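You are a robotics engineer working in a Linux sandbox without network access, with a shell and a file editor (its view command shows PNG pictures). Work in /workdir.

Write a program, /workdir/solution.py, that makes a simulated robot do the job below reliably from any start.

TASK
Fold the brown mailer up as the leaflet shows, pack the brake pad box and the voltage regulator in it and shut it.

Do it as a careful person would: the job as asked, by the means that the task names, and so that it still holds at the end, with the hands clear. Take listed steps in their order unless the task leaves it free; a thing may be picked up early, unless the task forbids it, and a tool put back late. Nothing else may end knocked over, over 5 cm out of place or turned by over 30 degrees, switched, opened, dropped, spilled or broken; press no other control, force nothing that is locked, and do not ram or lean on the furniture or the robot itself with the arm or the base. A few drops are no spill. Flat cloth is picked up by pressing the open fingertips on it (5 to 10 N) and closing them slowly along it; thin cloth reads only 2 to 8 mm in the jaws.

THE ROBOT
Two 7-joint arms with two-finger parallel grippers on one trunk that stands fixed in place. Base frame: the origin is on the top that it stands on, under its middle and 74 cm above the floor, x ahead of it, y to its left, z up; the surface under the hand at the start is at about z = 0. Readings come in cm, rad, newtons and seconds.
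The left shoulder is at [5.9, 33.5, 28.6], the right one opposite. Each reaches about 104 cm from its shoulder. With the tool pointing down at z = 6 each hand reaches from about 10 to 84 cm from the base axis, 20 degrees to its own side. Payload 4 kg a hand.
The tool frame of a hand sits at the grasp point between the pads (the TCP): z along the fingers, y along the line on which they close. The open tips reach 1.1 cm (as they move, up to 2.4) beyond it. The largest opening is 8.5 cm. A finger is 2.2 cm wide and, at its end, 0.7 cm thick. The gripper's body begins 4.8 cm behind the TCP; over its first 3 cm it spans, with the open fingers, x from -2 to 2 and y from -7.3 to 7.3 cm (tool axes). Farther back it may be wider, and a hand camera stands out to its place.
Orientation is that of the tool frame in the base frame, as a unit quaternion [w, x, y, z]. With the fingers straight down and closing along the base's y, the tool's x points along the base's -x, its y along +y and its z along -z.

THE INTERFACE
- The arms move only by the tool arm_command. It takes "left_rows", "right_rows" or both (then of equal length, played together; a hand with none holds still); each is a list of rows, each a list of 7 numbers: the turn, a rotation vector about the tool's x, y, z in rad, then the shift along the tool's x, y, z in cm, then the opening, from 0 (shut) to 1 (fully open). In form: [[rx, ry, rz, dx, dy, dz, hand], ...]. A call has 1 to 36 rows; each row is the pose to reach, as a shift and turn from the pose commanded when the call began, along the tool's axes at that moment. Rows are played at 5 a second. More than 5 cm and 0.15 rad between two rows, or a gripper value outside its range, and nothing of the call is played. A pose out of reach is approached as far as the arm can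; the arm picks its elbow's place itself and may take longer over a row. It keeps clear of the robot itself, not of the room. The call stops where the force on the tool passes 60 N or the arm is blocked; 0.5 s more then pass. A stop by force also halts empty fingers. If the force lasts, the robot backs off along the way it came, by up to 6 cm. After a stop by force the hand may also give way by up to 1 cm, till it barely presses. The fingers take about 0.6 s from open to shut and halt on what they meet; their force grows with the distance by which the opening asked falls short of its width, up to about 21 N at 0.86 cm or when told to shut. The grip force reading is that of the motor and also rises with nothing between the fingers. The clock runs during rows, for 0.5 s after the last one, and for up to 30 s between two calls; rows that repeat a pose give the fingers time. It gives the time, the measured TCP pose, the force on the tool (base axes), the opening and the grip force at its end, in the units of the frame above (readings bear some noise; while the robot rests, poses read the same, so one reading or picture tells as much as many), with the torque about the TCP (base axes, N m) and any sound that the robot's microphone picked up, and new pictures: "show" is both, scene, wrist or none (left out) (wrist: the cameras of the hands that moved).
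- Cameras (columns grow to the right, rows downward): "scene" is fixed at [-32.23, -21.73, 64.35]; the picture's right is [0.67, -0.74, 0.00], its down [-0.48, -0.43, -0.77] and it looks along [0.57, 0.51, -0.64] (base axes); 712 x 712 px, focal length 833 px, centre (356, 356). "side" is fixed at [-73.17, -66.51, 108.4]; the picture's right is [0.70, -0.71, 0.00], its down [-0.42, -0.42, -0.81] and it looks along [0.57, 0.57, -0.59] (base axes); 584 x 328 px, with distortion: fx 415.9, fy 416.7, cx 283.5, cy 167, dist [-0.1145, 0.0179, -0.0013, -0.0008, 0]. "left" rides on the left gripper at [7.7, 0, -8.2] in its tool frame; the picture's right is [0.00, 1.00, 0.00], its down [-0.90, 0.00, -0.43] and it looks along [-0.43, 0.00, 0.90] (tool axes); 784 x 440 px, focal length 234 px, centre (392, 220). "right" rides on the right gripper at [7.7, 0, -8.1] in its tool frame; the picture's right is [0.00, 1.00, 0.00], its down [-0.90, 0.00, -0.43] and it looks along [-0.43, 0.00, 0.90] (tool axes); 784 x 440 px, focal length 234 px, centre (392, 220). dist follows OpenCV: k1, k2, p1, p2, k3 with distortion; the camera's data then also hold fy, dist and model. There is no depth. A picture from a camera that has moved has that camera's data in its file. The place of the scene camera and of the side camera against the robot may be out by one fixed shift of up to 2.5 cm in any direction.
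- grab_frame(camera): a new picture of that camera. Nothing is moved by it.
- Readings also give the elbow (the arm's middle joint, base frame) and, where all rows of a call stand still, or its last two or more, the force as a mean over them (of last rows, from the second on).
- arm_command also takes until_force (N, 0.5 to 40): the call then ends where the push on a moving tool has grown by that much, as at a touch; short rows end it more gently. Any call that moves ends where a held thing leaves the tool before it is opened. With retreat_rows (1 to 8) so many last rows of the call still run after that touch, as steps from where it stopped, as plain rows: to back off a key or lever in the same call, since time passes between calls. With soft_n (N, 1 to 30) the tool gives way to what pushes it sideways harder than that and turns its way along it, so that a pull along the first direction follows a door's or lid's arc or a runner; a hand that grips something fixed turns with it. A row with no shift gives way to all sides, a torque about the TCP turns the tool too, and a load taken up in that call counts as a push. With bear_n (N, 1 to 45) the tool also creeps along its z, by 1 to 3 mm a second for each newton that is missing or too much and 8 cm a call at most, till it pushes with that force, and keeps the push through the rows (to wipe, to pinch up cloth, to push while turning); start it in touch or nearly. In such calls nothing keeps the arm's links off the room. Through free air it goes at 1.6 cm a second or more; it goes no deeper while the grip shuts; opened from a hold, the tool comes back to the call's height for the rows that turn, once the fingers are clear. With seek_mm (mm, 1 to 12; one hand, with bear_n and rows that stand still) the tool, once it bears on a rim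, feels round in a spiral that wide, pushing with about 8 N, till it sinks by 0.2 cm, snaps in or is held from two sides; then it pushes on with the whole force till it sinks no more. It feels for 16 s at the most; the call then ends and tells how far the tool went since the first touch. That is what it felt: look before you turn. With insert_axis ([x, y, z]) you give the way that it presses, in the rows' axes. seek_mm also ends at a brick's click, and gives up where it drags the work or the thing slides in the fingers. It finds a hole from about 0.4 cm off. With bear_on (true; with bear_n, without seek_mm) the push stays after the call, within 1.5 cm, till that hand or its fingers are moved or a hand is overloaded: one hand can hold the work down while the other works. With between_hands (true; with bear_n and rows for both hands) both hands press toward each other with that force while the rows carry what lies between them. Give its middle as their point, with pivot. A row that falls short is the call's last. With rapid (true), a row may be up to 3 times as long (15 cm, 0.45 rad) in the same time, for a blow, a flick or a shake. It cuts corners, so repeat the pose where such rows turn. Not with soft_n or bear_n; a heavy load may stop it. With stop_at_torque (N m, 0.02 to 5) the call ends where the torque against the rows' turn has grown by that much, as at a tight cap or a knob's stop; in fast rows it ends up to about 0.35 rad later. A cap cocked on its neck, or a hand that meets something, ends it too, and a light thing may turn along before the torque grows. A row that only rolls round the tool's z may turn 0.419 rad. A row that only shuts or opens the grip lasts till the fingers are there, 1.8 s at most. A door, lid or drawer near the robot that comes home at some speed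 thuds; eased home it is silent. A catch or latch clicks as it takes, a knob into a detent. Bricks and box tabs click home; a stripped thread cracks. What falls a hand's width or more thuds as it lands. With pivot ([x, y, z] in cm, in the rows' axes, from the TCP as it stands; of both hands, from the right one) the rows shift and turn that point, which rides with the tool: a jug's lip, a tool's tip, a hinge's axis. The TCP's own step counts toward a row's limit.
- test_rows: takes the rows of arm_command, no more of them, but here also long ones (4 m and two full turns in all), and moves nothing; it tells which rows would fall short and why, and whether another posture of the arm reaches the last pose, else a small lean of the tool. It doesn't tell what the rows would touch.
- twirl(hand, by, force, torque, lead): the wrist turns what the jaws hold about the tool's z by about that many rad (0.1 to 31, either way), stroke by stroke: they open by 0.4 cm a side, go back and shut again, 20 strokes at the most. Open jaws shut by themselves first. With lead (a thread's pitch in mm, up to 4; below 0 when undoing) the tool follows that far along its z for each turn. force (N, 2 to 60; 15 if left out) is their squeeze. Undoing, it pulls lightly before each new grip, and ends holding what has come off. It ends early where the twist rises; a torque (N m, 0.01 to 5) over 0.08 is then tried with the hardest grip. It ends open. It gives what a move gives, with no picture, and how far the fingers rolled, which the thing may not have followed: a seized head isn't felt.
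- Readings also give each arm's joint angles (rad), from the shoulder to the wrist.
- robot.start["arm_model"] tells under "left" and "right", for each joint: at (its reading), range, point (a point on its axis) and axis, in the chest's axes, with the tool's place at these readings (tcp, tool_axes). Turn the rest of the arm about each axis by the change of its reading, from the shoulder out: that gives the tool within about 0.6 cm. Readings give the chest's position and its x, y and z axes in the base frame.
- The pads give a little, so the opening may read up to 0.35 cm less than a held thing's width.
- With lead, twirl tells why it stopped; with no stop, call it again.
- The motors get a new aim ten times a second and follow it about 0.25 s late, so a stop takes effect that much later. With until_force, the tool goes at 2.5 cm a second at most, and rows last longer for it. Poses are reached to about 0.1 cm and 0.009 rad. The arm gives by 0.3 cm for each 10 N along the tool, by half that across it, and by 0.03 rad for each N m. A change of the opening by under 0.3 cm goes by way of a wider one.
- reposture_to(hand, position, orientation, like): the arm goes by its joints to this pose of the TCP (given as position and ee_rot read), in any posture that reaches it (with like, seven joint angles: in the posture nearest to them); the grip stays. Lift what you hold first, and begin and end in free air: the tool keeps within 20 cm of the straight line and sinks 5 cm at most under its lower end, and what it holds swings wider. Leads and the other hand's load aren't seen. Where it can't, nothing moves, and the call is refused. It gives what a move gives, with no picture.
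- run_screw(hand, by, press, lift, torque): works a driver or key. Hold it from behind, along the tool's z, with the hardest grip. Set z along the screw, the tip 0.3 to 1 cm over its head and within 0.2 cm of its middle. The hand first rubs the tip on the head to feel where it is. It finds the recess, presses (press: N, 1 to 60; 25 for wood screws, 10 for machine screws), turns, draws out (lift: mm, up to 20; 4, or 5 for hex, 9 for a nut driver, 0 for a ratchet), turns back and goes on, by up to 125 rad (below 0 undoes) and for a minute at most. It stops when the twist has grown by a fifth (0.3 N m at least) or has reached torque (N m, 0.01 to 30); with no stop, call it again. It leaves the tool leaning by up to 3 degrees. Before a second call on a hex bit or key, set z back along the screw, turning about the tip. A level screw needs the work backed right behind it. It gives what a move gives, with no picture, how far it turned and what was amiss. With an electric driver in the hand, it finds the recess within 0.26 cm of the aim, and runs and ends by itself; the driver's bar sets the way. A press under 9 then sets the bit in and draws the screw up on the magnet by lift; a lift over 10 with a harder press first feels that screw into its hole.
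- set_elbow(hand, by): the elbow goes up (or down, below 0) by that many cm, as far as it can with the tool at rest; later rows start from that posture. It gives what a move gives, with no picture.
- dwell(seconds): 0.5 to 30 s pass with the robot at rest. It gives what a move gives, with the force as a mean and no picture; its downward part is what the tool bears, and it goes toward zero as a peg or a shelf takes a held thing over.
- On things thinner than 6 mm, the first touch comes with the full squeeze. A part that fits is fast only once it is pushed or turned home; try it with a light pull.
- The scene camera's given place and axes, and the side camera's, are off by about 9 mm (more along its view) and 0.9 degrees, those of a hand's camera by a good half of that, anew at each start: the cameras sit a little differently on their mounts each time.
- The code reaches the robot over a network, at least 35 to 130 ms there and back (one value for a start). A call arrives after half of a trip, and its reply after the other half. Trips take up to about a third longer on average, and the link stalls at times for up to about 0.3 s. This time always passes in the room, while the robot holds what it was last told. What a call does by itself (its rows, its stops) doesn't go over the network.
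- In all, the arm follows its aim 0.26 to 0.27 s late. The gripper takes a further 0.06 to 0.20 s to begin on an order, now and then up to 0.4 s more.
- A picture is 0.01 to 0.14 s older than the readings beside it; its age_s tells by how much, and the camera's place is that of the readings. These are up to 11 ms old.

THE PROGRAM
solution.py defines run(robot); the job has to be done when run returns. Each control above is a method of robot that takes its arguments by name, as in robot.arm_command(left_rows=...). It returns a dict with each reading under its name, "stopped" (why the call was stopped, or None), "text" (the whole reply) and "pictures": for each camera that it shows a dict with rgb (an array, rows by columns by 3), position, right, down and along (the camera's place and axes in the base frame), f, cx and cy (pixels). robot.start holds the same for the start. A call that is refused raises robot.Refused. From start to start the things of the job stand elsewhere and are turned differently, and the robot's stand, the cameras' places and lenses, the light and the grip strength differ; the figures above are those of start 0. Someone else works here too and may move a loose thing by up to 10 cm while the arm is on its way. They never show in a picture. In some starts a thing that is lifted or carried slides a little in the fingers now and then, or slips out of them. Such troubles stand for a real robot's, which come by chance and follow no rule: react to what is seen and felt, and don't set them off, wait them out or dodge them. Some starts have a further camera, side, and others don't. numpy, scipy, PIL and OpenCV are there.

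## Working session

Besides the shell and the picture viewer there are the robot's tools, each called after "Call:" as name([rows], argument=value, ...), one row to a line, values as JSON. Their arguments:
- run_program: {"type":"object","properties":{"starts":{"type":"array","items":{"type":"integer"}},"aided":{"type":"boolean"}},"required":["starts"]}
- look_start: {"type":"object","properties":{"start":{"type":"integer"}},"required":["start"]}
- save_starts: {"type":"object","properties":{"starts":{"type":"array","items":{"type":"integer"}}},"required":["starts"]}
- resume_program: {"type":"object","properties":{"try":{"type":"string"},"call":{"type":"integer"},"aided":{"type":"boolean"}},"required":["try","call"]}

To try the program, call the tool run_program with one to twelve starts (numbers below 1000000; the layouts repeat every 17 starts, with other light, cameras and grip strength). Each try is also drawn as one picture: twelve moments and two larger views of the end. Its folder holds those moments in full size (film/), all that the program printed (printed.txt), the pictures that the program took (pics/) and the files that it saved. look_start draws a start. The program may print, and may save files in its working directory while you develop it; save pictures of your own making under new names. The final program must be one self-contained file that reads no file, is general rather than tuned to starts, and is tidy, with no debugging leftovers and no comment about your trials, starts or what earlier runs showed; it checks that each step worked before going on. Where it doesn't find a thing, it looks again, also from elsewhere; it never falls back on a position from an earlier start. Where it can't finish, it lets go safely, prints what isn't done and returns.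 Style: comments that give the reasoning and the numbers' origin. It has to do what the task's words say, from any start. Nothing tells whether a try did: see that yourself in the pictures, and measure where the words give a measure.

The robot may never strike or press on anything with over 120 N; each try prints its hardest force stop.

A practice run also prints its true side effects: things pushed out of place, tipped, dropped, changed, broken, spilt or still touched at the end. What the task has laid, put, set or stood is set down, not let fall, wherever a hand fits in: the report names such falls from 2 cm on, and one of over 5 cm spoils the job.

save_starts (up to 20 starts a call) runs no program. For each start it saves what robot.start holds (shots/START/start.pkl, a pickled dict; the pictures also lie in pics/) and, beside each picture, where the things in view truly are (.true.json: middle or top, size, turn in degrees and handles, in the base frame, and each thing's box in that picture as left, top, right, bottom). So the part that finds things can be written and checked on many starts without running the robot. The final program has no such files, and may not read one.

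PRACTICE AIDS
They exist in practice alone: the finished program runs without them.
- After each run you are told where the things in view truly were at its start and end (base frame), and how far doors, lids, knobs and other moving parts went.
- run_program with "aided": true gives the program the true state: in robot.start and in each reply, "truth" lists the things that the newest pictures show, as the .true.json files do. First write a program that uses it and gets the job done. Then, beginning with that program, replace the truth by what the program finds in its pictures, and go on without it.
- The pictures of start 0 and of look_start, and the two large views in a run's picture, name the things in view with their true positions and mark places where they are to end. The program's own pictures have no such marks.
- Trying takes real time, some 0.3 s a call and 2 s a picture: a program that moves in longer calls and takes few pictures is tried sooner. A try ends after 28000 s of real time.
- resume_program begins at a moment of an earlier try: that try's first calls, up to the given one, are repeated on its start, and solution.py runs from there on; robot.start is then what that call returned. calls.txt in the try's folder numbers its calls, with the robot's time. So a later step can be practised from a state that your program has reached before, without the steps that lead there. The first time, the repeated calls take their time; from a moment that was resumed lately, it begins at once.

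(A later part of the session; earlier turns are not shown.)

Call:
run_program(starts=[2,19,22,20,23,26,27,29,30,31,32,33], aided=true)

```text
start 2: the program ran to its end; ended at 645 s after 249 calls; force stops 0; side effects: ign red lead a was pushed out of place; picture: runs/057_start2/film.png
truly, at the start (base frame, cm): brown mailer middle [16.2, 53.8, 0.2], turned -85.0 degrees; brake pad box middle [30.5, 28.6, 0.9], turned 98.0 degrees; brown mailer inside top [16.6, 53.8, 0.3], turned -85.0 degrees; voltage regulator middle [29.0, 73.3, 0.9], turned 155.0 degrees; blue plug middle [23.2, 4.9, 0.7], turned -90.0 degrees; blue plug middle [23.2, 10.1, 0.7], turned -90.0 degrees; wiring chart middle [42.4, -22.0, 13.3], turned -90.0 degrees; red plug middle [23.2, 13.4, 0.7], turned -90.0 degrees; brown mailer left inner wall middle [14.6, 72.6, 0.2], turned to -0.0 degrees (shut 90.0, open 0.0); brown mailer left wall top middle [14.9, 69.2, 0.2], turned to -0.0 degrees (shut 90.0, open 0.0); red plug middle [23.2, 18.6, 0.7], turned -90.0 degrees; brown mailer left front ear middle [7.2, 63.8, 0.2], turned to -0.0 degrees (shut 90.0, open 0.0); brown mailer left outer wall middle [15.2, 65.7, 0.2], turned to -0.0 degrees (shut 90.0, open 0.0); blue lead middle [11.5, 7.5, 0.3]; brown mailer left back ear middle [23.4, 65.2, 0.2], turned to 0.0 degrees (shut 90.0, open 0.0); red lead middle [11.4, 16.0, 0.3]
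truly, at the end (base frame, cm): brown mailer middle [36.1, 30.2, 0.2], turned -88.0 degrees; brake pad box middle [31.4, 3.9, 0.9], turned 178.0 degrees; brown mailer inside top [36.5, 30.2, 0.3], turned -88.0 degrees; voltage regulator middle [38.7, 71.4, 0.9], turned 155.0 degrees; brown mailer right lid wing middle [45.2, 20.6, 10.8], turned to -0.9 degrees (shut 90.0, open 0.0); brown mailer tuck flap middle [48.0, 30.7, 17.8], turned to 4.5 degrees (shut 90.0, open 0.0); brown mailer right inner wall middle [36.8, 11.4, 0.2], turned to -0.0 degrees (shut 90.0, open 0.0); brown mailer left lid wing middle [44.3, 40.6, 10.8], turned to 0.2 degrees (shut 90.0, open 0.0); blue plug middle [23.2, 4.9, 0.7], turned -90.0 degrees; blue plug middle [23.2, 9.9, 0.7], turned -93.0 degrees; brown mailer right wall top middle [36.7, 14.8, 0.2], turned to 0.4 degrees (shut 90.0, open 0.0); red plug middle [23.0, 11.3, 0.7], turned -98.0 degrees; brown mailer right back ear middle [43.1, 19.9, 2.9], turned to -21.8 degrees (shut 90.0, open 0.0); red plug middle [21.9, 13.2, 0.7], turned -118.0 degrees; brown mailer right outer wall middle [36.6, 18.2, 0.2], turned to 0.0 degrees (shut 90.0, open 0.0); brown mailer lid middle [44.7, 30.6, 10.8], turned to -15.1 degrees (shut 90.0, open 0.0)
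truly, parts that move: brown mailer left inner wall turns from 90 (shut) to 0 (open) degrees: -0 at the start, -0 to -0 on the way, 0 at the end; brown mailer left wall top turns from 90 (shut) to 0 (open) degrees: -0 at the start, -0 to 0.4 on the way, 0.4 at the end; brown mailer left front ear turns from 90 (shut) to 0 (open) degrees: -0 at the start, -0 to 0.3 on the way, 0.3 at the end; brown mailer left outer wall turns from 90 (shut) to 0 (open) degrees: -0 at the start, -0 to 0.2 on the way, -0 at the end; brown mailer left back ear turns from 90 (shut) to 0 (open) degrees: 0 at the start, -45 to 0.2 on the way, -21.8 at the end; brown mailer right lid wing turns from 90 (shut) to 0 (open) degrees: 0 at the start, -1 to 0.2 on the way, -0.9 at the end; brown mailer lid turns from 90 (shut) to 0 (open) degrees: -0 at the start, -40 to 8.5 on the way, -15.1 at the end; brown mailer right back ear turns from 90 (shut) to 0 (open) degrees: 0 at the start, -45 to 0.2 on the way, -21.8 at the end
Trying to fold up the front wall: the right arm does not reach its pose
Trying to fold up the front wall: the right arm does not reach its pose
Trying to fold up the front wall: the right arm does not reach its pose
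Not done: fold up the front wall; fold in the right front ear; fold in the right back ear; fold in the left front ear; fold in the left back ear; roll over the left side wall; roll over the right side wall; pack the brake pad box; pack the voltage regulator; shut the lid

start 19: the program ran to its end; ended at 714 s after 286 calls; force stops 0; side effects: ign red lead a was pushed out of place; picture: runs/057_start19/film.png
truly, at the start (base frame, cm): brown mailer middle [16.2, 53.8, 0.2], turned -85.0 degrees; brake pad box middle [30.5, 28.6, 0.9], turned 98.0 degrees; brown mailer inside top [16.6, 53.8, 0.3], turned -85.0 degrees; voltage regulator middle [29.0, 73.3, 0.9], turned 155.0 degrees; blue plug middle [23.2, 4.9, 0.7], turned -90.0 degrees; blue plug middle [23.2, 10.1, 0.7], turned -90.0 degrees; red plug middle [23.2, 13.4, 0.7], turned -90.0 degrees; wiring chart middle [42.4, -22.0, 13.3], turned -90.0 degrees; red plug middle [23.2, 18.6, 0.7], turned -90.0 degrees; brown mailer left inner wall middle [14.6, 72.6, 0.2], turned to -0.0 degrees (shut 90.0, open 0.0); brown mailer left wall top middle [14.9, 69.2, 0.2], turned to -0.0 degrees (shut 90.0, open 0.0); brown mailer left front ear middle [7.2, 63.8, 0.2], turned to -0.0 degrees (shut 90.0, open 0.0); brown mailer left outer wall middle [15.2, 65.7, 0.2], turned to -0.0 degrees (shut 90.0, open 0.0); blue lead middle [11.5, 7.5, 0.3]; brown mailer left back ear middle [23.4, 65.2, 0.2], turned to 0.0 degrees (shut 90.0, open 0.0); red lead middle [11.4, 16.0, 0.3]
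truly, at the end (base frame, cm): brown mailer middle [36.4, 30.3, 0.2], turned -88.0 degrees; brake pad box middle [31.3, 4.5, 0.9], turned -175.0 degrees; brown mailer inside top [36.8, 30.3, 0.3], turned -88.0 degrees; voltage regulator middle [39.4, 71.1, 0.9], turned 155.0 degrees; brown mailer right lid wing middle [45.5, 20.6, 10.7], turned to -1.1 degrees (shut 90.0, open 0.0); brown mailer tuck flap middle [48.4, 30.7, 17.8], turned to 4.7 degrees (shut 90.0, open 0.0); brown mailer right inner wall middle [37.0, 11.4, 0.2], turned to 0.0 degrees (shut 90.0, open 0.0); blue plug middle [23.2, 4.9, 0.7], turned -90.0 degrees; blue plug middle [23.2, 10.0, 0.7], turned -91.0 degrees; brown mailer right wall top middle [36.9, 14.8, 0.2], turned to 0.7 degrees (shut 90.0, open 0.0); red plug middle [22.5, 11.4, 0.7], turned -95.0 degrees; brown mailer right back ear middle [43.3, 19.9, 2.9], turned to -20.5 degrees (shut 90.0, open 0.0); red plug middle [21.6, 13.3, 0.7], turned -120.0 degrees; brown mailer lid middle [45.1, 30.6, 10.8], turned to -14.3 degrees (shut 90.0, open 0.0); brown mailer right outer wall middle [36.8, 18.3, 0.2], turned to 0.1 degrees (shut 90.0, open 0.0); brown mailer left lid wing middle [44.8, 40.6, 10.8], turned to 0.3 degrees (shut 90.0, open 0.0)
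truly, parts that move: brown mailer left inner wall turns from 90 (shut) to 0 (open) degrees: -0 at the start, -0 to -0 on the way, -0 at the end; brown mailer left wall top turns from 90 (shut) to 0 (open) degrees: -0 at the start, -0 to 0.5 on the way, 0.5 at the end; brown mailer left front ear turns from 90 (shut) to 0 (open) degrees: -0 at the start, -0 to 0.6 on the way, 0.5 at the end; brown mailer left outer wall turns from 90 (shut) to 0 (open) degrees: -0 at the start, -0 to 0.2 on the way, -0 at the end; brown mailer left back ear turns from 90 (shut) to 0 (open) degrees: 0 at the start, -42.9 to 0.6 on the way, -20.5 at the end; brown mailer right lid wing turns from 90 (shut) to 0 (open) degrees: 0 at the start, -1.2 to 0.2 on the way, -1.1 at the end; brown mailer lid turns from 90 (shut) to 0 (open) degrees: -0 at the start, -39 to 8.6 on the way, -14.3 at the end; brown mailer right back ear turns from 90 (shut) to 0 (open) degrees: 0 at the start, -42.9 to 0.2 on the way, -20.5 at the end
Trying to set the voltage regulator aside: the left arm does not reach its pose
Trying to fold up the front wall: the right arm does not reach its pose
Trying to fold up the front wall: the right arm does not reach its pose
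Trying to fold up the front wall: the right arm does not reach its pose
Not done: fold up the front wall; fold in the right front ear; fold in the right back ear; fold in the left front ear; fold in the left back ear; roll over the left side wall; roll over the right side wall; pack the brake pad box; pack the voltage regulator; shut the lid

start 22: the program ran to its end; ended at 1108 s after 419 calls; force stops 0; side effects: none; picture: runs/057_start22/film.png
truly, at the start (base frame, cm): brown mailer middle [5.5, 18.0, 0.2], turned -87.0 degrees; brake pad box middle [22.5, -6.2, 0.9], turned 5.0 degrees; brown mailer inside top [5.9, 18.0, 0.3], turned -87.0 degrees; voltage regulator middle [23.1, 37.2, 0.9], turned -102.0 degrees; mailer leaflet middle [51.0, 17.9, 13.3], turned -86.0 degrees; brown mailer right lid wing middle [22.4, 8.8, 0.2], turned to 0.0 degrees (shut 90.0, open 0.0); brown mailer tuck flap middle [29.7, 19.1, 0.2], turned to -0.0 degrees (shut 90.0, open 0.0); red plug middle [23.2, -11.4, 0.7], turned -90.0 degrees; brown mailer lid middle [22.0, 18.8, 0.2], turned to -0.0 degrees (shut 90.0, open 0.0); brown mailer right back ear middle [14.2, 7.6, 0.2], turned to 0.0 degrees (shut 90.0, open 0.0); red plug middle [23.2, -16.6, 0.7], turned -90.0 degrees; blue plug middle [23.2, -19.9, 0.7], turned -90.0 degrees; brown mailer back wall middle [13.9, 18.4, 0.2], turned to -0.0 degrees (shut 90.0, open 0.0); brown mailer left lid wing middle [21.5, 28.7, 0.2], turned to 0.0 degrees (shut 90.0, open 0.0); brown mailer right wall top middle [6.3, 2.5, 0.2], turned to -0.0 degrees (shut 90.0, open 0.0); brown mailer right outer wall middle [6.1, 6.0, 0.2], turned to -0.0 degrees (shut 90.0, open 0.0)
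truly, at the end (base frame, cm): brown mailer middle [24.4, 18.7, 0.2], turned -90.0 degrees; brake pad box middle [24.6, 22.6, 1.2], turned 180.0 degrees; voltage regulator middle [24.6, 15.5, 1.2], turned -179.0 degrees; red plug middle [23.2, -11.4, 0.7], turned -90.0 degrees; red plug middle [23.2, -16.6, 0.7], turned -90.0 degrees; brown mailer right wall top middle [24.4, 10.2, 6.5], turned to 86.9 degrees (shut 90.0, open 0.0); blue plug middle [23.2, -19.9, 0.7], turned -90.0 degrees; brown mailer left wall top middle [24.3, 27.3, 6.4], turned to 93.5 degrees (shut 90.0, open 0.0); brown mailer right back ear middle [27.2, 10.2, 3.1], turned to 89.6 degrees (shut 90.0, open 0.0); brown mailer right outer wall middle [24.4, 9.9, 3.3], turned to 89.6 degrees (shut 90.0, open 0.0); blue plug middle [23.2, -25.1, 0.7], turned -90.0 degrees; brown mailer right inner wall middle [24.4, 10.6, 3.4], turned to 92.5 degrees (shut 90.0, open 0.0); brown mailer right lid wing middle [24.5, 11.5, 4.0], turned to 101.2 degrees (shut 90.0, open 0.0); brown mailer left outer wall middle [24.3, 27.6, 3.3], turned to 89.6 degrees (shut 90.0, open 0.0); brown mailer right front ear middle [21.4, 10.2, 3.2], turned to 89.6 degrees (shut 90.0, open 0.0); brown mailer left inner wall middle [24.3, 26.9, 3.3], turned to 85.9 degrees (shut 90.0, open 0.0)
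truly, parts that move: brown mailer right lid wing turns from 90 (shut) to 0 (open) degrees: 0 at the start, -0.8 to 172 on the way, 101.2 at the end; brown mailer tuck flap turns from 90 (shut) to 0 (open) degrees: -0 at the start, -28.3 to 110.9 on the way, 88.1 at the end; brown mailer lid turns from 90 (shut) to 0 (open) degrees: -0 at the start, -47.8 to 91.5 on the way, 91.4 at the end; brown mailer right back ear turns from 90 (shut) to 0 (open) degrees: 0 at the start, -61.5 to 172 on the way, 89.6 at the end; brown mailer back wall turns from 90 (shut) to 0 (open) degrees: -0 at the start, -0.1 to 159 on the way, 91.2 at the end; brown mailer left lid wing turns from 90 (shut) to 0 (open) degrees: 0 at the start, -0.1 to 172 on the way, 101.3 at the end; brown mailer right wall top turns from 90 (shut) to 0 (open) degrees: -0 at the start, -0 to 95.6 on the way, 86.9 at the end; brown mailer right outer wall turns from 90 (shut) to 0 (open) degrees: -0 at the start, -0 to 90.7 on the way, 89.6 at the end
The mailer is folded, packed and shut.

start 20: the program ran to its end; ended at 1196 s after 449 calls; force stops 0; side effects: none; picture: runs/057_start20/film.png
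truly, at the start (base frame, cm): brown mailer middle [14.1, 16.5, 0.2], turned -109.0 degrees; brake pad box middle [20.5, -4.3, 0.9], turned 72.0 degrees; brown mailer inside top [14.5, 16.4, 0.3], turned -109.0 degrees; voltage regulator middle [40.7, 39.0, 0.9], turned 47.0 degrees; mailer leaflet middle [53.5, 8.3, 13.3], turned -87.0 degrees; brown mailer tuck flap middle [37.0, 8.7, 0.2], turned to -0.0 degrees (shut 90.0, open 0.0); brown mailer lid middle [29.7, 11.2, 0.2], turned to -0.0 degrees (shut 90.0, open 0.0); brown mailer right lid wing middle [26.4, 1.8, 0.2], turned to 0.0 degrees (shut 90.0, open 0.0); brown mailer left lid wing middle [32.9, 20.7, 0.2], turned to 0.0 degrees (shut 90.0, open 0.0); brown mailer back wall middle [22.0, 13.8, 0.2], turned to -0.0 degrees (shut 90.0, open 0.0); brown mailer right back ear middle [18.3, 3.7, 0.2], turned to 0.0 degrees (shut 90.0, open 0.0); red plug middle [23.2, -11.4, 0.7], turned -90.0 degrees; brown mailer left back ear middle [25.3, 24.1, 0.2], turned to 0.0 degrees (shut 90.0, open 0.0); red plug middle [23.2, -16.6, 0.7], turned -90.0 degrees; brown mailer right outer wall middle [10.2, 5.2, 0.2], turned to -0.0 degrees (shut 90.0, open 0.0); blue plug middle [23.2, -19.9, 0.7], turned -90.0 degrees
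truly, at the end (base frame, cm): brown mailer middle [24.2, 19.4, 0.2], turned -90.0 degrees; brake pad box middle [23.9, 23.2, 1.2], turned 179.0 degrees; brown mailer inside top [24.6, 19.4, 0.3], turned -90.0 degrees; voltage regulator middle [25.2, 16.1, 1.2], turned 1.0 degrees; red plug middle [23.2, -11.4, 0.7], turned -90.0 degrees; red plug middle [23.2, -16.6, 0.7], turned -90.0 degrees; brown mailer right wall top middle [24.3, 10.9, 6.5], turned to 89.3 degrees (shut 90.0, open 0.0); brown mailer left wall top middle [24.2, 27.9, 6.4], turned to 93.9 degrees (shut 90.0, open 0.0); blue plug middle [23.2, -19.9, 0.7], turned -90.0 degrees; brown mailer right back ear middle [27.1, 10.9, 3.1], turned to 89.5 degrees (shut 90.0, open 0.0); brown mailer left back ear middle [27.0, 27.9, 3.1], turned to 89.5 degrees (shut 90.0, open 0.0); mailer leaflet middle [53.5, 8.3, 13.3], turned -87.0 degrees; brown mailer right outer wall middle [24.3, 10.5, 3.3], turned to 89.6 degrees (shut 90.0, open 0.0); brown mailer left outer wall middle [24.2, 28.2, 3.3], turned to 89.6 degrees (shut 90.0, open 0.0); blue plug middle [23.2, -25.1, 0.7], turned -90.0 degrees; brown mailer right inner wall middle [24.3, 11.2, 3.4], turned to 90.0 degrees (shut 90.0, open 0.0)
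truly, parts that move: brown mailer tuck flap turns from 90 (shut) to 0 (open) degrees: -0 at the start, -28.5 to 112.3 on the way, 88.1 at the end; brown mailer lid turns from 90 (shut) to 0 (open) degrees: -0 at the start, -43.4 to 91.5 on the way, 91.4 at the end; brown mailer right lid wing turns from 90 (shut) to 0 (open) degrees: 0 at the start, -1.5 to 172 on the way, 101.3 at the end; brown mailer left lid wing turns from 90 (shut) to 0 (open) degrees: 0 at the start, -0.4 to 172 on the way, 101.1 at the end; brown mailer back wall turns from 90 (shut) to 0 (open) degrees: -0 at the start, -0 to 156.8 on the way, 91.2 at the end; brown mailer right back ear turns from 90 (shut) to 0 (open) degrees: 0 at the start, -52.5 to 172 on the way, 89.5 at the end; brown mailer left back ear turns from 90 (shut) to 0 (open) degrees: 0 at the start, -52.5 to 172 on the way, 89.5 at the end; brown mailer right outer wall turns from 90 (shut) to 0 (open) degrees: -0 at the start, -0 to 90.6 on the way, 89.6 at the end
Trying to pack the brake pad box: stopped in row 15 (right hand): the held thing left the tool; the commanded pose is now the measured one
The mailer is folded, packed and shut.

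start 23: the program ran to its end; ended at 1188 s after 450 calls; force stops 0; side effects: none; picture: runs/057_start23/film.png
truly, at the start (base frame, cm): brown mailer middle [12.8, 15.7, 0.2], turned -85.0 degrees; brake pad box middle [31.0, -2.2, 0.9], turned -40.0 degrees; brown mailer inside top [13.2, 15.7, 0.3], turned -85.0 degrees; voltage regulator middle [18.7, 42.0, 0.9], turned 27.0 degrees; mailer leaflet middle [51.2, 18.5, 13.3], turned -87.0 degrees; brown mailer right lid wing middle [30.0, 7.0, 0.2], turned to 0.0 degrees (shut 90.0, open 0.0); brown mailer tuck flap middle [37.0, 17.6, 0.2], turned to -0.0 degrees (shut 90.0, open 0.0); brown mailer right back ear middle [21.8, 5.6, 0.2], turned to 0.0 degrees (shut 90.0, open 0.0); brown mailer lid middle [29.2, 17.0, 0.2], turned to -0.0 degrees (shut 90.0, open 0.0); red plug middle [23.2, -11.4, 0.7], turned -90.0 degrees; brown mailer back wall middle [21.1, 16.4, 0.2], turned to -0.0 degrees (shut 90.0, open 0.0); red plug middle [23.2, -16.6, 0.7], turned -90.0 degrees; brown mailer right wall top middle [14.1, 0.3, 0.2], turned to -0.0 degrees (shut 90.0, open 0.0); brown mailer right inner wall middle [14.3, -3.1, 0.2], turned to -0.0 degrees (shut 90.0, open 0.0); brown mailer right outer wall middle [13.8, 3.7, 0.2], turned to -0.0 degrees (shut 90.0, open 0.0); blue plug middle [23.2, -19.9, 0.7], turned -90.0 degrees
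truly, at the end (base frame, cm): brown mailer middle [25.1, 19.1, 0.2], turned -89.0 degrees; brake pad box middle [25.3, 23.2, 1.2], turned 1.0 degrees; brown mailer inside top [25.5, 19.1, 0.3], turned -89.0 degrees; voltage regulator middle [26.1, 16.0, 1.2], turned 2.0 degrees; red plug middle [23.2, -11.4, 0.7], turned -90.0 degrees; red plug middle [23.2, -16.6, 0.7], turned -90.0 degrees; brown mailer right wall top middle [25.3, 10.6, 6.5], turned to 87.2 degrees (shut 90.0, open 0.0); brown mailer left wall top middle [24.9, 27.6, 6.4], turned to 94.3 degrees (shut 90.0, open 0.0); blue plug middle [23.2, -19.9, 0.7], turned -90.0 degrees; brown mailer right back ear middle [28.1, 10.7, 3.1], turned to 89.5 degrees (shut 90.0, open 0.0); brown mailer left back ear middle [27.7, 27.7, 3.1], turned to 89.5 degrees (shut 90.0, open 0.0); brown mailer right outer wall middle [25.3, 10.3, 3.3], turned to 89.6 degrees (shut 90.0, open 0.0); blue plug middle [23.2, -25.1, 0.7], turned -90.0 degrees; brown mailer left outer wall middle [24.9, 28.0, 3.3], turned to 89.6 degrees (shut 90.0, open 0.0); brown mailer right lid wing middle [25.4, 11.6, 3.9], turned to 94.3 degrees (shut 90.0, open 0.0); brown mailer right inner wall middle [25.3, 11.0, 3.4], turned to 92.1 degrees (shut 90.0, open 0.0)
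truly, parts that move: brown mailer right lid wing turns from 90 (shut) to 0 (open) degrees: 0 at the start, 0 to 172 on the way, 94.3 at the end; brown mailer tuck flap turns from 90 (shut) to 0 (open) degrees: -0 at the start, -28.4 to 112.2 on the way, 88.1 at the end; brown mailer right back ear turns from 90 (shut) to 0 (open) degrees: 0 at the start, -60.3 to 172 on the way, 89.5 at the end; brown mailer lid turns from 90 (shut) to 0 (open) degrees: -0 at the start, -47.7 to 91.5 on the way, 91.4 at the end; brown mailer back wall turns from 90 (shut) to 0 (open) degrees: -0 at the start, -0.1 to 158.8 on the way, 91.2 at the end; brown mailer right wall top turns from 90 (shut) to 0 (open) degrees: -0 at the start, -0 to 94.1 on the way, 87.2 at the end; brown mailer right inner wall turns from 90 (shut) to 0 (open) degrees: -0 at the start, -0 to 105.6 on the way, 92.1 at the end; brown mailer right outer wall turns from 90 (shut) to 0 (open) degrees: -0 at the start, -0 to 90.7 on the way, 89.6 at the end
Trying to pack the voltage regulator: stopped in row 9 (right hand): the held thing left the tool; the commanded pose is now the measured one
The mailer is folded, packed and shut.

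start 26: the program ran to its end; ended at 1229 s after 478 calls; force stops 0; side effects: none; picture: runs/057_start26/film.png
truly, at the start (base frame, cm): brown mailer middle [12.9, 14.8, 0.2], turned -90.0 degrees; brake pad box middle [31.0, -4.5, 0.9], turned -25.0 degrees; brown mailer inside top [13.3, 14.8, 0.3], turned -90.0 degrees; voltage regulator middle [25.4, 40.0, 0.9], turned -47.0 degrees; mailer leaflet middle [50.4, 16.1, 13.3], turned -87.0 degrees; brown mailer right lid wing middle [29.3, 4.7, 0.2], turned to 0.0 degrees (shut 90.0, open 0.0); brown mailer tuck flap middle [37.1, 14.7, 0.2], turned to -0.0 degrees (shut 90.0, open 0.0); brown mailer lid middle [29.4, 14.7, 0.2], turned to -0.0 degrees (shut 90.0, open 0.0); brown mailer right back ear middle [21.1, 4.0, 0.2], turned to 0.0 degrees (shut 90.0, open 0.0); brown mailer back wall middle [21.3, 14.8, 0.2], turned to -0.0 degrees (shut 90.0, open 0.0); brown mailer left lid wing middle [29.4, 24.7, 0.2], turned to 0.0 degrees (shut 90.0, open 0.0); red plug middle [23.2, -11.4, 0.7], turned -90.0 degrees; brown mailer right outer wall middle [12.9, 2.8, 0.2], turned to -0.0 degrees (shut 90.0, open 0.0); brown mailer left back ear middle [21.1, 25.5, 0.2], turned to 0.0 degrees (shut 90.0, open 0.0); brown mailer right wall top middle [12.9, -0.7, 0.2], turned to -0.0 degrees (shut 90.0, open 0.0); red plug middle [23.2, -16.6, 0.7], turned -90.0 degrees
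truly, at the end (base frame, cm): brown mailer middle [25.2, 19.2, 0.2], turned -89.0 degrees; brake pad box middle [25.4, 23.1, 1.2], turned 2.0 degrees; brown mailer inside top [25.6, 19.2, 0.3], turned -89.0 degrees; voltage regulator middle [26.6, 15.6, 1.2], turned 1.0 degrees; red plug middle [23.2, -11.4, 0.7], turned -90.0 degrees; red plug middle [23.2, -16.6, 0.7], turned -90.0 degrees; brown mailer right wall top middle [25.3, 10.7, 6.5], turned to 88.6 degrees (shut 90.0, open 0.0); brown mailer left wall top middle [25.0, 27.7, 6.4], turned to 94.2 degrees (shut 90.0, open 0.0); blue plug middle [23.2, -19.9, 0.7], turned -90.0 degrees; brown mailer right back ear middle [28.1, 10.7, 3.1], turned to 89.5 degrees (shut 90.0, open 0.0); brown mailer left back ear middle [27.9, 27.7, 3.1], turned to 89.5 degrees (shut 90.0, open 0.0); brown mailer right outer wall middle [25.3, 10.3, 3.3], turned to 89.6 degrees (shut 90.0, open 0.0); blue plug middle [23.2, -25.1, 0.7], turned -90.0 degrees; brown mailer left outer wall middle [25.0, 28.0, 3.3], turned to 89.6 degrees (shut 90.0, open 0.0); brown mailer right inner wall middle [25.3, 11.1, 3.4], turned to 90.7 degrees (shut 90.0, open 0.0); brown mailer right lid wing middle [25.4, 11.9, 4.0], turned to 101.2 degrees (shut 90.0, open 0.0)
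truly, parts that move: brown mailer right lid wing turns from 90 (shut) to 0 (open) degrees: 0 at the start, -0.8 to 172 on the way, 101.2 at the end; brown mailer tuck flap turns from 90 (shut) to 0 (open) degrees: -0 at the start, -50.2 to 111 on the way, 88.1 at the end; brown mailer lid turns from 90 (shut) to 0 (open) degrees: -0 at the start, -54.4 to 91.5 on the way, 91.4 at the end; brown mailer right back ear turns from 90 (shut) to 0 (open) degrees: 0 at the start, -74.6 to 172 on the way, 89.5 at the end; brown mailer back wall turns from 90 (shut) to 0 (open) degrees: -0 at the start, -0.1 to 162.8 on the way, 91.2 at the end; brown mailer left lid wing turns from 90 (shut) to 0 (open) degrees: 0 at the start, -0.3 to 172 on the way, 101.4 at the end; brown mailer right outer wall turns from 90 (shut) to 0 (open) degrees: -0 at the start, -0 to 90.7 on the way, 89.6 at the end; brown mailer left back ear turns from 90 (shut) to 0 (open) degrees: 0 at the start, -74.6 to 172 on the way, 89.5 at the end
Trying to pack the voltage regulator: stopped in row 9 (right hand): the held thing left the tool; the commanded pose is now the measured one
Trying to shut the lid: the left arm does not reach its pose
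The mailer is folded, packed and shut.

start 27: the program ran to its end; ended at 1264 s after 470 calls; force stops 0; side effects: none; picture: runs/057_start27/film.png
truly, at the start (base frame, cm): brown mailer middle [11.7, 16.3, 0.2], turned -73.0 degrees; brake pad box middle [29.8, -2.8, 0.9], turned 85.0 degrees; brown mailer inside top [12.1, 16.4, 0.3], turned -73.0 degrees; voltage regulator middle [25.0, 42.4, 0.9], turned 49.0 degrees; mailer leaflet middle [49.5, 18.0, 13.3], turned -82.0 degrees; brown mailer right lid wing middle [30.4, 11.6, 0.2], turned to 0.0 degrees (shut 90.0, open 0.0); brown mailer right back ear middle [22.7, 8.5, 0.2], turned to 0.0 degrees (shut 90.0, open 0.0); brown mailer tuck flap middle [34.9, 23.5, 0.2], turned to -0.0 degrees (shut 90.0, open 0.0); brown mailer lid middle [27.4, 21.2, 0.2], turned to -0.0 degrees (shut 90.0, open 0.0); red plug middle [23.2, -11.4, 0.7], turned -90.0 degrees; brown mailer right inner wall middle [17.3, -1.7, 0.2], turned to -0.0 degrees (shut 90.0, open 0.0); brown mailer right wall top middle [16.3, 1.5, 0.2], turned to -0.0 degrees (shut 90.0, open 0.0); brown mailer right outer wall middle [15.3, 4.9, 0.2], turned to -0.0 degrees (shut 90.0, open 0.0); brown mailer back wall middle [19.7, 18.8, 0.2], turned to -0.0 degrees (shut 90.0, open 0.0); red plug middle [23.2, -16.6, 0.7], turned -90.0 degrees; blue plug middle [23.2, -19.9, 0.7], turned -90.0 degrees
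truly, at the end (base frame, cm): brown mailer middle [24.6, 19.0, 0.2], turned -91.0 degrees; brake pad box middle [25.1, 22.8, 1.2], turned 180.0 degrees; brown mailer inside top [25.0, 19.0, 0.3], turned -91.0 degrees; voltage regulator middle [26.1, 15.5, 1.2], turned 0.0 degrees; red plug middle [23.2, -11.4, 0.7], turned -90.0 degrees; red plug middle [23.2, -16.6, 0.7], turned -90.0 degrees; brown mailer left wall top middle [24.7, 27.5, 6.4], turned to 93.9 degrees (shut 90.0, open 0.0); brown mailer right wall top middle [24.5, 10.4, 6.5], turned to 88.8 degrees (shut 90.0, open 0.0); blue plug middle [23.2, -19.9, 0.7], turned -90.0 degrees; brown mailer left back ear middle [27.5, 27.5, 3.1], turned to 89.5 degrees (shut 90.0, open 0.0); brown mailer right back ear middle [27.3, 10.4, 3.1], turned to 89.5 degrees (shut 90.0, open 0.0); brown mailer left outer wall middle [24.7, 27.8, 3.3], turned to 89.6 degrees (shut 90.0, open 0.0); brown mailer right outer wall middle [24.5, 10.1, 3.3], turned to 89.6 degrees (shut 90.0, open 0.0); blue plug middle [23.2, -25.1, 0.7], turned -90.0 degrees; brown mailer left inner wall middle [24.7, 27.1, 3.3], turned to 85.4 degrees (shut 90.0, open 0.0); brown mailer left lid wing middle [24.8, 26.2, 4.0], turned to 101.3 degrees (shut 90.0, open 0.0)
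truly, parts that move: brown mailer right lid wing turns from 90 (shut) to 0 (open) degrees: 0 at the start, -0.2 to 172 on the way, 101.4 at the end; brown mailer right back ear turns from 90 (shut) to 0 (open) degrees: 0 at the start, -60.4 to 172 on the way, 89.5 at the end; brown mailer tuck flap turns from 90 (shut) to 0 (open) degrees: -0 at the start, -28.4 to 111 on the way, 88.2 at the end; brown mailer lid turns from 90 (shut) to 0 (open) degrees: -0 at the start, -46.1 to 91.5 on the way, 91.4 at the end; brown mailer right inner wall turns from 90 (shut) to 0 (open) degrees: -0 at the start, -0 to 105 on the way, 90.6 at the end; brown mailer right wall top turns from 90 (shut) to 0 (open) degrees: -0 at the start, -0 to 94.9 on the way, 88.8 at the end; brown mailer right outer wall turns from 90 (shut) to 0 (open) degrees: -0 at the start, -0 to 90.7 on the way, 89.6 at the end; brown mailer back wall turns from 90 (shut) to 0 (open) degrees: -0 at the start, -0.1 to 158.8 on the way, 91.2 at the end
Trying to pack the brake pad box: stopped in row 9 (right hand): the held thing left the tool; the commanded pose is now the measured one
The mailer is folded, packed and shut.

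start 29: the program ran to its end; ended at 1117 s after 424 calls; force stops 0; side effects: none; picture: runs/057_start29/film.png
truly, at the start (base frame, cm): brown mailer middle [11.5, 16.7, 0.2], turned -113.0 degrees; brake pad box middle [28.8, -4.2, 0.9], turned 29.0 degrees; brown mailer inside top [11.9, 16.5, 0.3], turned -113.0 degrees; voltage regulator middle [33.8, 36.3, 0.9], turned 81.0 degrees; mailer leaflet middle [49.6, 12.8, 13.3], turned -86.0 degrees; brown mailer tuck flap middle [33.9, 7.3, 0.2], turned to -0.0 degrees (shut 90.0, open 0.0); brown mailer lid middle [26.7, 10.3, 0.2], turned to -0.0 degrees (shut 90.0, open 0.0); brown mailer right lid wing middle [22.8, 1.1, 0.2], turned to 0.0 degrees (shut 90.0, open 0.0); brown mailer left lid wing middle [30.6, 19.5, 0.2], turned to 0.0 degrees (shut 90.0, open 0.0); brown mailer back wall middle [19.2, 13.4, 0.2], turned to -0.0 degrees (shut 90.0, open 0.0); red plug middle [23.2, -11.4, 0.7], turned -90.0 degrees; brown mailer right back ear middle [14.9, 3.6, 0.2], turned to 0.0 degrees (shut 90.0, open 0.0); brown mailer left back ear middle [23.2, 23.4, 0.2], turned to 0.0 degrees (shut 90.0, open 0.0); red plug middle [23.2, -16.6, 0.7], turned -90.0 degrees; blue plug middle [23.2, -19.9, 0.7], turned -90.0 degrees; brown mailer right outer wall middle [6.9, 5.6, 0.2], turned to -0.0 degrees (shut 90.0, open 0.0)
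truly, at the end (base frame, cm): brown mailer middle [24.7, 19.4, 0.2], turned -89.0 degrees; brown mailer inside top [25.1, 19.4, 0.3], turned -89.0 degrees; voltage regulator middle [26.1, 15.9, 1.2], turned 1.0 degrees; red plug middle [23.2, -11.4, 0.7], turned -90.0 degrees; red plug middle [23.2, -16.6, 0.7], turned -90.0 degrees; brown mailer left wall top middle [24.6, 27.9, 6.4], turned to 93.4 degrees (shut 90.0, open 0.0); brown mailer right wall top middle [24.8, 10.9, 6.5], turned to 88.9 degrees (shut 90.0, open 0.0); blue plug middle [23.2, -19.9, 0.7], turned -90.0 degrees; brown mailer left back ear middle [27.4, 27.9, 3.1], turned to 89.5 degrees (shut 90.0, open 0.0); brown mailer left outer wall middle [24.6, 28.3, 3.3], turned to 89.6 degrees (shut 90.0, open 0.0); blue plug middle [23.2, -25.1, 0.7], turned -90.0 degrees; brown mailer right back ear middle [27.6, 10.9, 3.1], turned to 89.5 degrees (shut 90.0, open 0.0); brown mailer right outer wall middle [24.8, 10.6, 3.3], turned to 89.6 degrees (shut 90.0, open 0.0); brown mailer left lid wing middle [24.8, 26.7, 4.0], turned to 101.2 degrees (shut 90.0, open 0.0); brown mailer left inner wall middle [24.6, 27.5, 3.3], turned to 86.0 degrees (shut 90.0, open 0.0); brown mailer right inner wall middle [24.8, 11.3, 3.4], turned to 90.4 degrees (shut 90.0, open 0.0)
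truly, parts that move: brown mailer tuck flap turns from 90 (shut) to 0 (open) degrees: -0 at the start, -28.8 to 112 on the way, 88.1 at the end; brown mailer lid turns from 90 (shut) to 0 (open) degrees: -0 at the start, -46.8 to 91.5 on the way, 91.4 at the end; brown mailer right lid wing turns from 90 (shut) to 0 (open) degrees: 0 at the start, 0 to 172 on the way, 101.2 at the end; brown mailer left lid wing turns from 90 (shut) to 0 (open) degrees: 0 at the start, 0 to 172 on the way, 101.2 at the end; brown mailer back wall turns from 90 (shut) to 0 (open) degrees: -0 at the start, -0.1 to 159.3 on the way, 91.2 at the end; brown mailer right back ear turns from 90 (shut) to 0 (open) degrees: 0 at the start, -61.7 to 172 on the way, 89.5 at the end; brown mailer left back ear turns from 90 (shut) to 0 (open) degrees: 0 at the start, -61.7 to 172 on the way, 89.5 at the end; brown mailer right outer wall turns from 90 (shut) to 0 (open) degrees: -0 at the start, -0 to 90.7 on the way, 89.6 at the end
The mailer is folded, packed and shut.

start 30: the program ran to its end; ended at 1185 s after 437 calls; force stops 0; side effects: none; picture: runs/057_start30/film.png
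truly, at the start (base frame, cm): brown mailer middle [8.6, 17.5, 0.2], turned -80.0 degrees; brake pad box middle [34.3, -3.4, 0.9], turned -90.0 degrees; brown mailer inside top [9.0, 17.6, 0.3], turned -80.0 degrees; voltage regulator middle [26.8, 35.6, 0.9], turned -18.0 degrees; mailer leaflet middle [52.9, 17.0, 13.3], turned -95.0 degrees; brown mailer right lid wing middle [26.5, 10.5, 0.2], turned to 0.0 degrees (shut 90.0, open 0.0); brown mailer tuck flap middle [32.5, 21.7, 0.2], turned to -0.0 degrees (shut 90.0, open 0.0); brown mailer right back ear middle [18.5, 8.3, 0.2], turned to 0.0 degrees (shut 90.0, open 0.0); brown mailer lid middle [24.8, 20.4, 0.2], turned to -0.0 degrees (shut 90.0, open 0.0); red plug middle [23.2, -11.4, 0.7], turned -90.0 degrees; brown mailer back wall middle [16.8, 19.0, 0.2], turned to -0.0 degrees (shut 90.0, open 0.0); red plug middle [23.2, -16.6, 0.7], turned -90.0 degrees; brown mailer right wall top middle [11.3, 2.3, 0.2], turned to -0.0 degrees (shut 90.0, open 0.0); brown mailer right inner wall middle [11.9, -1.1, 0.2], turned to -0.0 degrees (shut 90.0, open 0.0); brown mailer right outer wall middle [10.7, 5.7, 0.2], turned to -0.0 degrees (shut 90.0, open 0.0); brown mailer left lid wing middle [23.1, 30.2, 0.2], turned to 0.0 degrees (shut 90.0, open 0.0)
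truly, at the end (base frame, cm): brown mailer middle [24.4, 19.3, 0.2], turned -90.0 degrees; brake pad box middle [24.1, 23.1, 1.2], turned 180.0 degrees; brown mailer inside top [24.8, 19.3, 0.3], turned -90.0 degrees; voltage regulator middle [24.6, 15.8, 1.2], turned 179.0 degrees; red plug middle [23.2, -11.4, 0.7], turned -90.0 degrees; red plug middle [23.2, -16.6, 0.7], turned -90.0 degrees; brown mailer right wall top middle [24.3, 10.8, 6.5], turned to 88.3 degrees (shut 90.0, open 0.0); brown mailer left wall top middle [24.4, 27.8, 6.4], turned to 93.9 degrees (shut 90.0, open 0.0); blue plug middle [23.2, -19.9, 0.7], turned -90.0 degrees; brown mailer left back ear middle [27.2, 27.8, 3.1], turned to 89.5 degrees (shut 90.0, open 0.0); brown mailer right back ear middle [27.1, 10.7, 3.1], turned to 89.5 degrees (shut 90.0, open 0.0); blue plug middle [23.2, -25.1, 0.7], turned -90.0 degrees; brown mailer left outer wall middle [24.4, 28.1, 3.3], turned to 89.6 degrees (shut 90.0, open 0.0); brown mailer right outer wall middle [24.3, 10.4, 3.3], turned to 89.6 degrees (shut 90.0, open 0.0); brown mailer left lid wing middle [24.6, 26.8, 3.9], turned to 93.5 degrees (shut 90.0, open 0.0); brown mailer right inner wall middle [24.3, 11.1, 3.4], turned to 91.0 degrees (shut 90.0, open 0.0)
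truly, parts that move: brown mailer right lid wing turns from 90 (shut) to 0 (open) degrees: 0 at the start, -0.2 to 172 on the way, 101 at the end; brown mailer tuck flap turns from 90 (shut) to 0 (open) degrees: -0 at the start, -27.7 to 111.1 on the way, 88 at the end; brown mailer right back ear turns from 90 (shut) to 0 (open) degrees: 0 at the start, -52.4 to 172 on the way, 89.5 at the end; brown mailer lid turns from 90 (shut) to 0 (open) degrees: -0 at the start, -44.8 to 91.5 on the way, 91.4 at the end; brown mailer back wall turns from 90 (shut) to 0 (open) degrees: -0 at the start, -0.1 to 156.6 on the way, 91.2 at the end; brown mailer right wall top turns from 90 (shut) to 0 (open) degrees: -0 at the start, -0 to 94.2 on the way, 88.3 at the end; brown mailer right inner wall turns from 90 (shut) to 0 (open) degrees: -0 at the start, -0 to 107.4 on the way, 91 at the end; brown mailer right outer wall turns from 90 (shut) to 0 (open) degrees: -0 at the start, -0 to 90.7 on the way, 89.6 at the end
The mailer is folded, packed and shut.

start 31: the program ran to its end; ended at 1158 s after 425 calls; force stops 0; side effects: none; picture: runs/057_start31/film.png
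truly, at the start (base frame, cm): brown mailer middle [5.5, 15.7, 0.2], turned -98.0 degrees; brake pad box middle [30.2, 0.1, 0.9], turned 14.0 degrees; brown mailer inside top [5.9, 15.6, 0.3], turned -98.0 degrees; voltage regulator middle [20.7, 41.3, 0.9], turned 147.0 degrees; mailer leaflet middle [49.8, 18.6, 13.3], turned -86.0 degrees; brown mailer tuck flap middle [29.5, 12.4, 0.2], turned to -0.0 degrees (shut 90.0, open 0.0); brown mailer right lid wing middle [20.4, 3.5, 0.2], turned to 0.0 degrees (shut 90.0, open 0.0); brown mailer lid middle [21.8, 13.4, 0.2], turned to -0.0 degrees (shut 90.0, open 0.0); red plug middle [23.2, -11.4, 0.7], turned -90.0 degrees; brown mailer left lid wing middle [23.1, 23.3, 0.2], turned to 0.0 degrees (shut 90.0, open 0.0); red plug middle [23.2, -16.6, 0.7], turned -90.0 degrees; brown mailer right back ear middle [12.1, 3.9, 0.2], turned to 0.0 degrees (shut 90.0, open 0.0); brown mailer back wall middle [13.7, 14.5, 0.2], turned to -0.0 degrees (shut 90.0, open 0.0); blue plug middle [23.2, -19.9, 0.7], turned -90.0 degrees; brown mailer left back ear middle [15.0, 25.2, 0.2], turned to 0.0 degrees (shut 90.0, open 0.0); red lead middle [11.4, -14.0, 0.3]
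truly, at the end (base frame, cm): brown mailer middle [24.8, 19.0, 0.2], turned -89.0 degrees; brown mailer inside top [25.2, 19.0, 0.3], turned -89.0 degrees; voltage regulator middle [25.8, 15.5, 1.2], turned 1.0 degrees; red plug middle [23.2, -11.4, 0.7], turned -90.0 degrees; red plug middle [23.2, -16.6, 0.7], turned -90.0 degrees; brown mailer right wall top middle [24.9, 10.5, 6.4], turned to 92.7 degrees (shut 90.0, open 0.0); blue plug middle [23.2, -19.9, 0.7], turned -90.0 degrees; brown mailer left wall top middle [24.7, 27.5, 6.4], turned to 94.2 degrees (shut 90.0, open 0.0); brown mailer right back ear middle [27.7, 10.5, 3.1], turned to 89.5 degrees (shut 90.0, open 0.0); brown mailer right outer wall middle [24.9, 10.2, 3.3], turned to 89.6 degrees (shut 90.0, open 0.0); blue plug middle [23.2, -25.1, 0.7], turned -90.0 degrees; brown mailer right lid wing middle [25.0, 11.5, 3.9], turned to 95.1 degrees (shut 90.0, open 0.0); brown mailer right inner wall middle [24.9, 10.9, 3.4], turned to 86.6 degrees (shut 90.0, open 0.0); brown mailer left back ear middle [27.5, 27.6, 3.1], turned to 89.5 degrees (shut 90.0, open 0.0); brown mailer left outer wall middle [24.7, 27.9, 3.3], turned to 89.6 degrees (shut 90.0, open 0.0); brown mailer left lid wing middle [24.9, 26.5, 3.9], turned to 94.7 degrees (shut 90.0, open 0.0)
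truly, parts that move: brown mailer tuck flap turns from 90 (shut) to 0 (open) degrees: -0 at the start, -28.4 to 112.2 on the way, 88.1 at the end; brown mailer right lid wing turns from 90 (shut) to 0 (open) degrees: 0 at the start, -0.5 to 172 on the way, 95.1 at the end; brown mailer lid turns from 90 (shut) to 0 (open) degrees: -0 at the start, -46.3 to 91.5 on the way, 91.4 at the end; brown mailer left lid wing turns from 90 (shut) to 0 (open) degrees: 0 at the start, 0 to 172 on the way, 94.7 at the end; brown mailer right back ear turns from 90 (shut) to 0 (open) degrees: 0 at the start, -61.4 to 172 on the way, 89.5 at the end; brown mailer back wall turns from 90 (shut) to 0 (open) degrees: -0 at the start, -0.1 to 159 on the way, 91.2 at the end; brown mailer left back ear turns from 90 (shut) to 0 (open) degrees: 0 at the start, -61.4 to 172 on the way, 89.5 at the end; brown mailer right outer wall turns from 90 (shut) to 0 (open) degrees: -0 at the start, -0 to 90.7 on the way, 89.6 at the end
The mailer is folded, packed and shut.

start 32: the program ran to its end; ended at 1128 s after 425 calls; force stops 0; side effects: none; picture: runs/057_start32/film.png
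truly, at the start (base frame, cm): brown mailer middle [10.2, 15.8, 0.2], turned -82.0 degrees; brake pad box middle [23.7, -4.9, 0.9], turned -17.0 degrees; brown mailer inside top [10.6, 15.9, 0.3], turned -82.0 degrees; voltage regulator middle [20.6, 40.4, 0.9], turned -83.0 degrees; mailer leaflet middle [48.5, 14.5, 13.3], turned -92.0 degrees; brown mailer right lid wing middle [27.8, 8.2, 0.2], turned to 0.0 degrees (shut 90.0, open 0.0); red plug middle [23.2, -11.4, 0.7], turned -90.0 degrees; brown mailer tuck flap middle [34.1, 19.2, 0.2], turned to -0.0 degrees (shut 90.0, open 0.0); brown mailer right back ear middle [19.7, 6.3, 0.2], turned to 0.0 degrees (shut 90.0, open 0.0); brown mailer lid middle [26.5, 18.1, 0.2], turned to -0.0 degrees (shut 90.0, open 0.0); red plug middle [23.2, -16.6, 0.7], turned -90.0 degrees; blue plug middle [23.2, -19.9, 0.7], turned -90.0 degrees; brown mailer back wall middle [18.4, 17.0, 0.2], turned to -0.0 degrees (shut 90.0, open 0.0); brown mailer right inner wall middle [12.8, -2.9, 0.2], turned to -0.0 degrees (shut 90.0, open 0.0); brown mailer right wall top middle [12.3, 0.5, 0.2], turned to -0.0 degrees (shut 90.0, open 0.0); brown mailer right outer wall middle [11.8, 3.9, 0.2], turned to -0.0 degrees (shut 90.0, open 0.0)
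truly, at the end (base frame, cm): brown mailer middle [24.7, 19.1, 0.2], turned -90.0 degrees; brake pad box middle [25.2, 22.8, 1.2], turned 0.0 degrees; brown mailer inside top [25.1, 19.1, 0.3], turned -90.0 degrees; red plug middle [23.2, -11.4, 0.7], turned -90.0 degrees; red plug middle [23.2, -16.6, 0.7], turned -90.0 degrees; brown mailer right wall top middle [24.6, 10.6, 6.5], turned to 89.7 degrees (shut 90.0, open 0.0); brown mailer left wall top middle [24.7, 27.6, 6.4], turned to 94.1 degrees (shut 90.0, open 0.0); blue plug middle [23.2, -19.9, 0.7], turned -90.0 degrees; brown mailer right back ear middle [27.4, 10.6, 3.1], turned to 89.5 degrees (shut 90.0, open 0.0); blue plug middle [23.2, -25.1, 0.7], turned -90.0 degrees; brown mailer left back ear middle [27.5, 27.6, 3.1], turned to 89.5 degrees (shut 90.0, open 0.0); brown mailer right outer wall middle [24.6, 10.3, 3.3], turned to 89.6 degrees (shut 90.0, open 0.0); brown mailer left outer wall middle [24.7, 28.0, 3.3], turned to 89.6 degrees (shut 90.0, open 0.0); brown mailer right inner wall middle [24.6, 11.0, 3.4], turned to 89.6 degrees (shut 90.0, open 0.0); brown mailer right lid wing middle [24.8, 11.9, 4.0], turned to 101.3 degrees (shut 90.0, open 0.0); brown mailer left lid wing middle [24.8, 26.4, 4.0], turned to 101.1 degrees (shut 90.0, open 0.0)
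truly, parts that move: brown mailer right lid wing turns from 90 (shut) to 0 (open) degrees: 0 at the start, -0.1 to 172 on the way, 101.3 at the end; brown mailer tuck flap turns from 90 (shut) to 0 (open) degrees: -0 at the start, -28.2 to 111.7 on the way, 88.1 at the end; brown mailer right back ear turns from 90 (shut) to 0 (open) degrees: 0 at the start, -67.4 to 172 on the way, 89.5 at the end; brown mailer lid turns from 90 (shut) to 0 (open) degrees: -0 at the start, -48.3 to 91.5 on the way, 91.4 at the end; brown mailer back wall turns from 90 (shut) to 0 (open) degrees: -0 at the start, -0.1 to 160.9 on the way, 91.2 at the end; brown mailer right inner wall turns from 90 (shut) to 0 (open) degrees: -0 at the start, -0 to 107 on the way, 89.6 at the end; brown mailer right wall top turns from 90 (shut) to 0 (open) degrees: -0 at the start, -0 to 96.8 on the way, 89.7 at the end; brown mailer right outer wall turns from 90 (shut) to 0 (open) degrees: -0 at the start, -0 to 90.7 on the way, 89.6 at the end
The mailer is folded, packed and shut.

start 33: the program ran to its end; ended at 1134 s after 401 calls; force stops 0; side effects: none; picture: runs/057_start33/film.png
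truly, at the start (base frame, cm): brown mailer middle [8.2, 15.8, 0.2], turned -76.0 degrees; brake pad box middle [27.3, -1.5, 0.9], turned 12.0 degrees; brown mailer inside top [8.6, 15.9, 0.3], turned -76.0 degrees; voltage regulator middle [22.3, 37.2, 0.9], turned -36.0 degrees; mailer leaflet middle [48.5, 21.8, 13.3], turned -87.0 degrees; brown mailer right lid wing middle [26.6, 10.1, 0.2], turned to 0.0 degrees (shut 90.0, open 0.0); red plug middle [23.2, -11.4, 0.7], turned -90.0 degrees; brown mailer right back ear middle [18.7, 7.4, 0.2], turned to 0.0 degrees (shut 90.0, open 0.0); brown mailer tuck flap middle [31.7, 21.7, 0.2], turned to -0.0 degrees (shut 90.0, open 0.0); brown mailer lid middle [24.1, 19.8, 0.2], turned to -0.0 degrees (shut 90.0, open 0.0); red plug middle [23.2, -16.6, 0.7], turned -90.0 degrees; brown mailer right inner wall middle [12.8, -2.5, 0.2], turned to -0.0 degrees (shut 90.0, open 0.0); brown mailer right wall top middle [12.0, 0.8, 0.2], turned to -0.0 degrees (shut 90.0, open 0.0); blue plug middle [23.2, -19.9, 0.7], turned -90.0 degrees; brown mailer back wall middle [16.3, 17.8, 0.2], turned to -0.0 degrees (shut 90.0, open 0.0); brown mailer right outer wall middle [11.1, 4.2, 0.2], turned to -0.0 degrees (shut 90.0, open 0.0)
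truly, at the end (base frame, cm): brown mailer middle [29.6, 17.1, 0.2], turned -85.0 degrees; brake pad box middle [35.3, -22.5, 0.9], turned 180.0 degrees; brown mailer inside top [30.0, 17.1, 0.3], turned -85.0 degrees; voltage regulator middle [36.1, -12.6, 0.9], turned 0.0 degrees; brown mailer right lid wing middle [38.9, 7.8, 10.7], turned to -0.2 degrees (shut 90.0, open 0.0); brown mailer left lid wing middle [37.2, 27.8, 10.7], turned to -0.1 degrees (shut 90.0, open 0.0); brown mailer right wall top middle [30.7, 4.4, 5.4], turned to 46.5 degrees (shut 90.0, open 0.0); brown mailer right inner wall middle [30.4, 7.4, 6.6], turned to 66.0 degrees (shut 90.0, open 0.0); red plug middle [23.2, -11.4, 0.7], turned -90.0 degrees; brown mailer tuck flap middle [41.7, 18.1, 17.6], turned to 3.2 degrees (shut 90.0, open 0.0); red plug middle [23.2, -16.6, 0.7], turned -90.0 degrees; brown mailer right outer wall middle [30.5, 6.3, 2.6], turned to 51.5 degrees (shut 90.0, open 0.0); blue plug middle [23.2, -19.9, 0.7], turned -90.0 degrees; brown mailer left wall top middle [28.9, 25.6, 6.5], turned to 79.5 degrees (shut 90.0, open 0.0); brown mailer right back ear middle [33.6, 9.2, 3.4], turned to 96.7 degrees (shut 90.0, open 0.0); brown mailer right front ear middle [27.3, 8.4, 3.2], turned to 91.6 degrees (shut 90.0, open 0.0)
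truly, parts that move: brown mailer right lid wing turns from 90 (shut) to 0 (open) degrees: 0 at the start, -0.2 to 0.2 on the way, -0.2 at the end; brown mailer right back ear turns from 90 (shut) to 0 (open) degrees: 0 at the start, -47.3 to 172 on the way, 96.7 at the end; brown mailer tuck flap turns from 90 (shut) to 0 (open) degrees: -0 at the start, -33.2 to 74.9 on the way, 3.2 at the end; brown mailer lid turns from 90 (shut) to 0 (open) degrees: -0 at the start, -49.7 to 37.4 on the way, -22 at the end; brown mailer right inner wall turns from 90 (shut) to 0 (open) degrees: -0 at the start, -0 to 110.8 on the way, 66 at the end; brown mailer right wall top turns from 90 (shut) to 0 (open) degrees: -0 at the start, -0 to 83.8 on the way, 46.5 at the end; brown mailer back wall turns from 90 (shut) to 0 (open) degrees: -0 at the start, -0.1 to 155.2 on the way, 82.4 at the end; brown mailer right outer wall turns from 90 (shut) to 0 (open) degrees: -0 at the start, -0 to 90.7 on the way, 51.5 at the end
Trying to fold up the back wall: stopped in row 15 (left hand): the held thing left the tool; the commanded pose is now the measured one
Trying to roll over the right side wall: the right side wall's tab did not click home
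Trying to roll over the right side wall: the right side wall's tab did not click home
Trying to roll over the right side wall: the right side wall's tab did not click home
Not done: roll over the right side wall; pack the brake pad box; pack the voltage regulator; shut the lid
```

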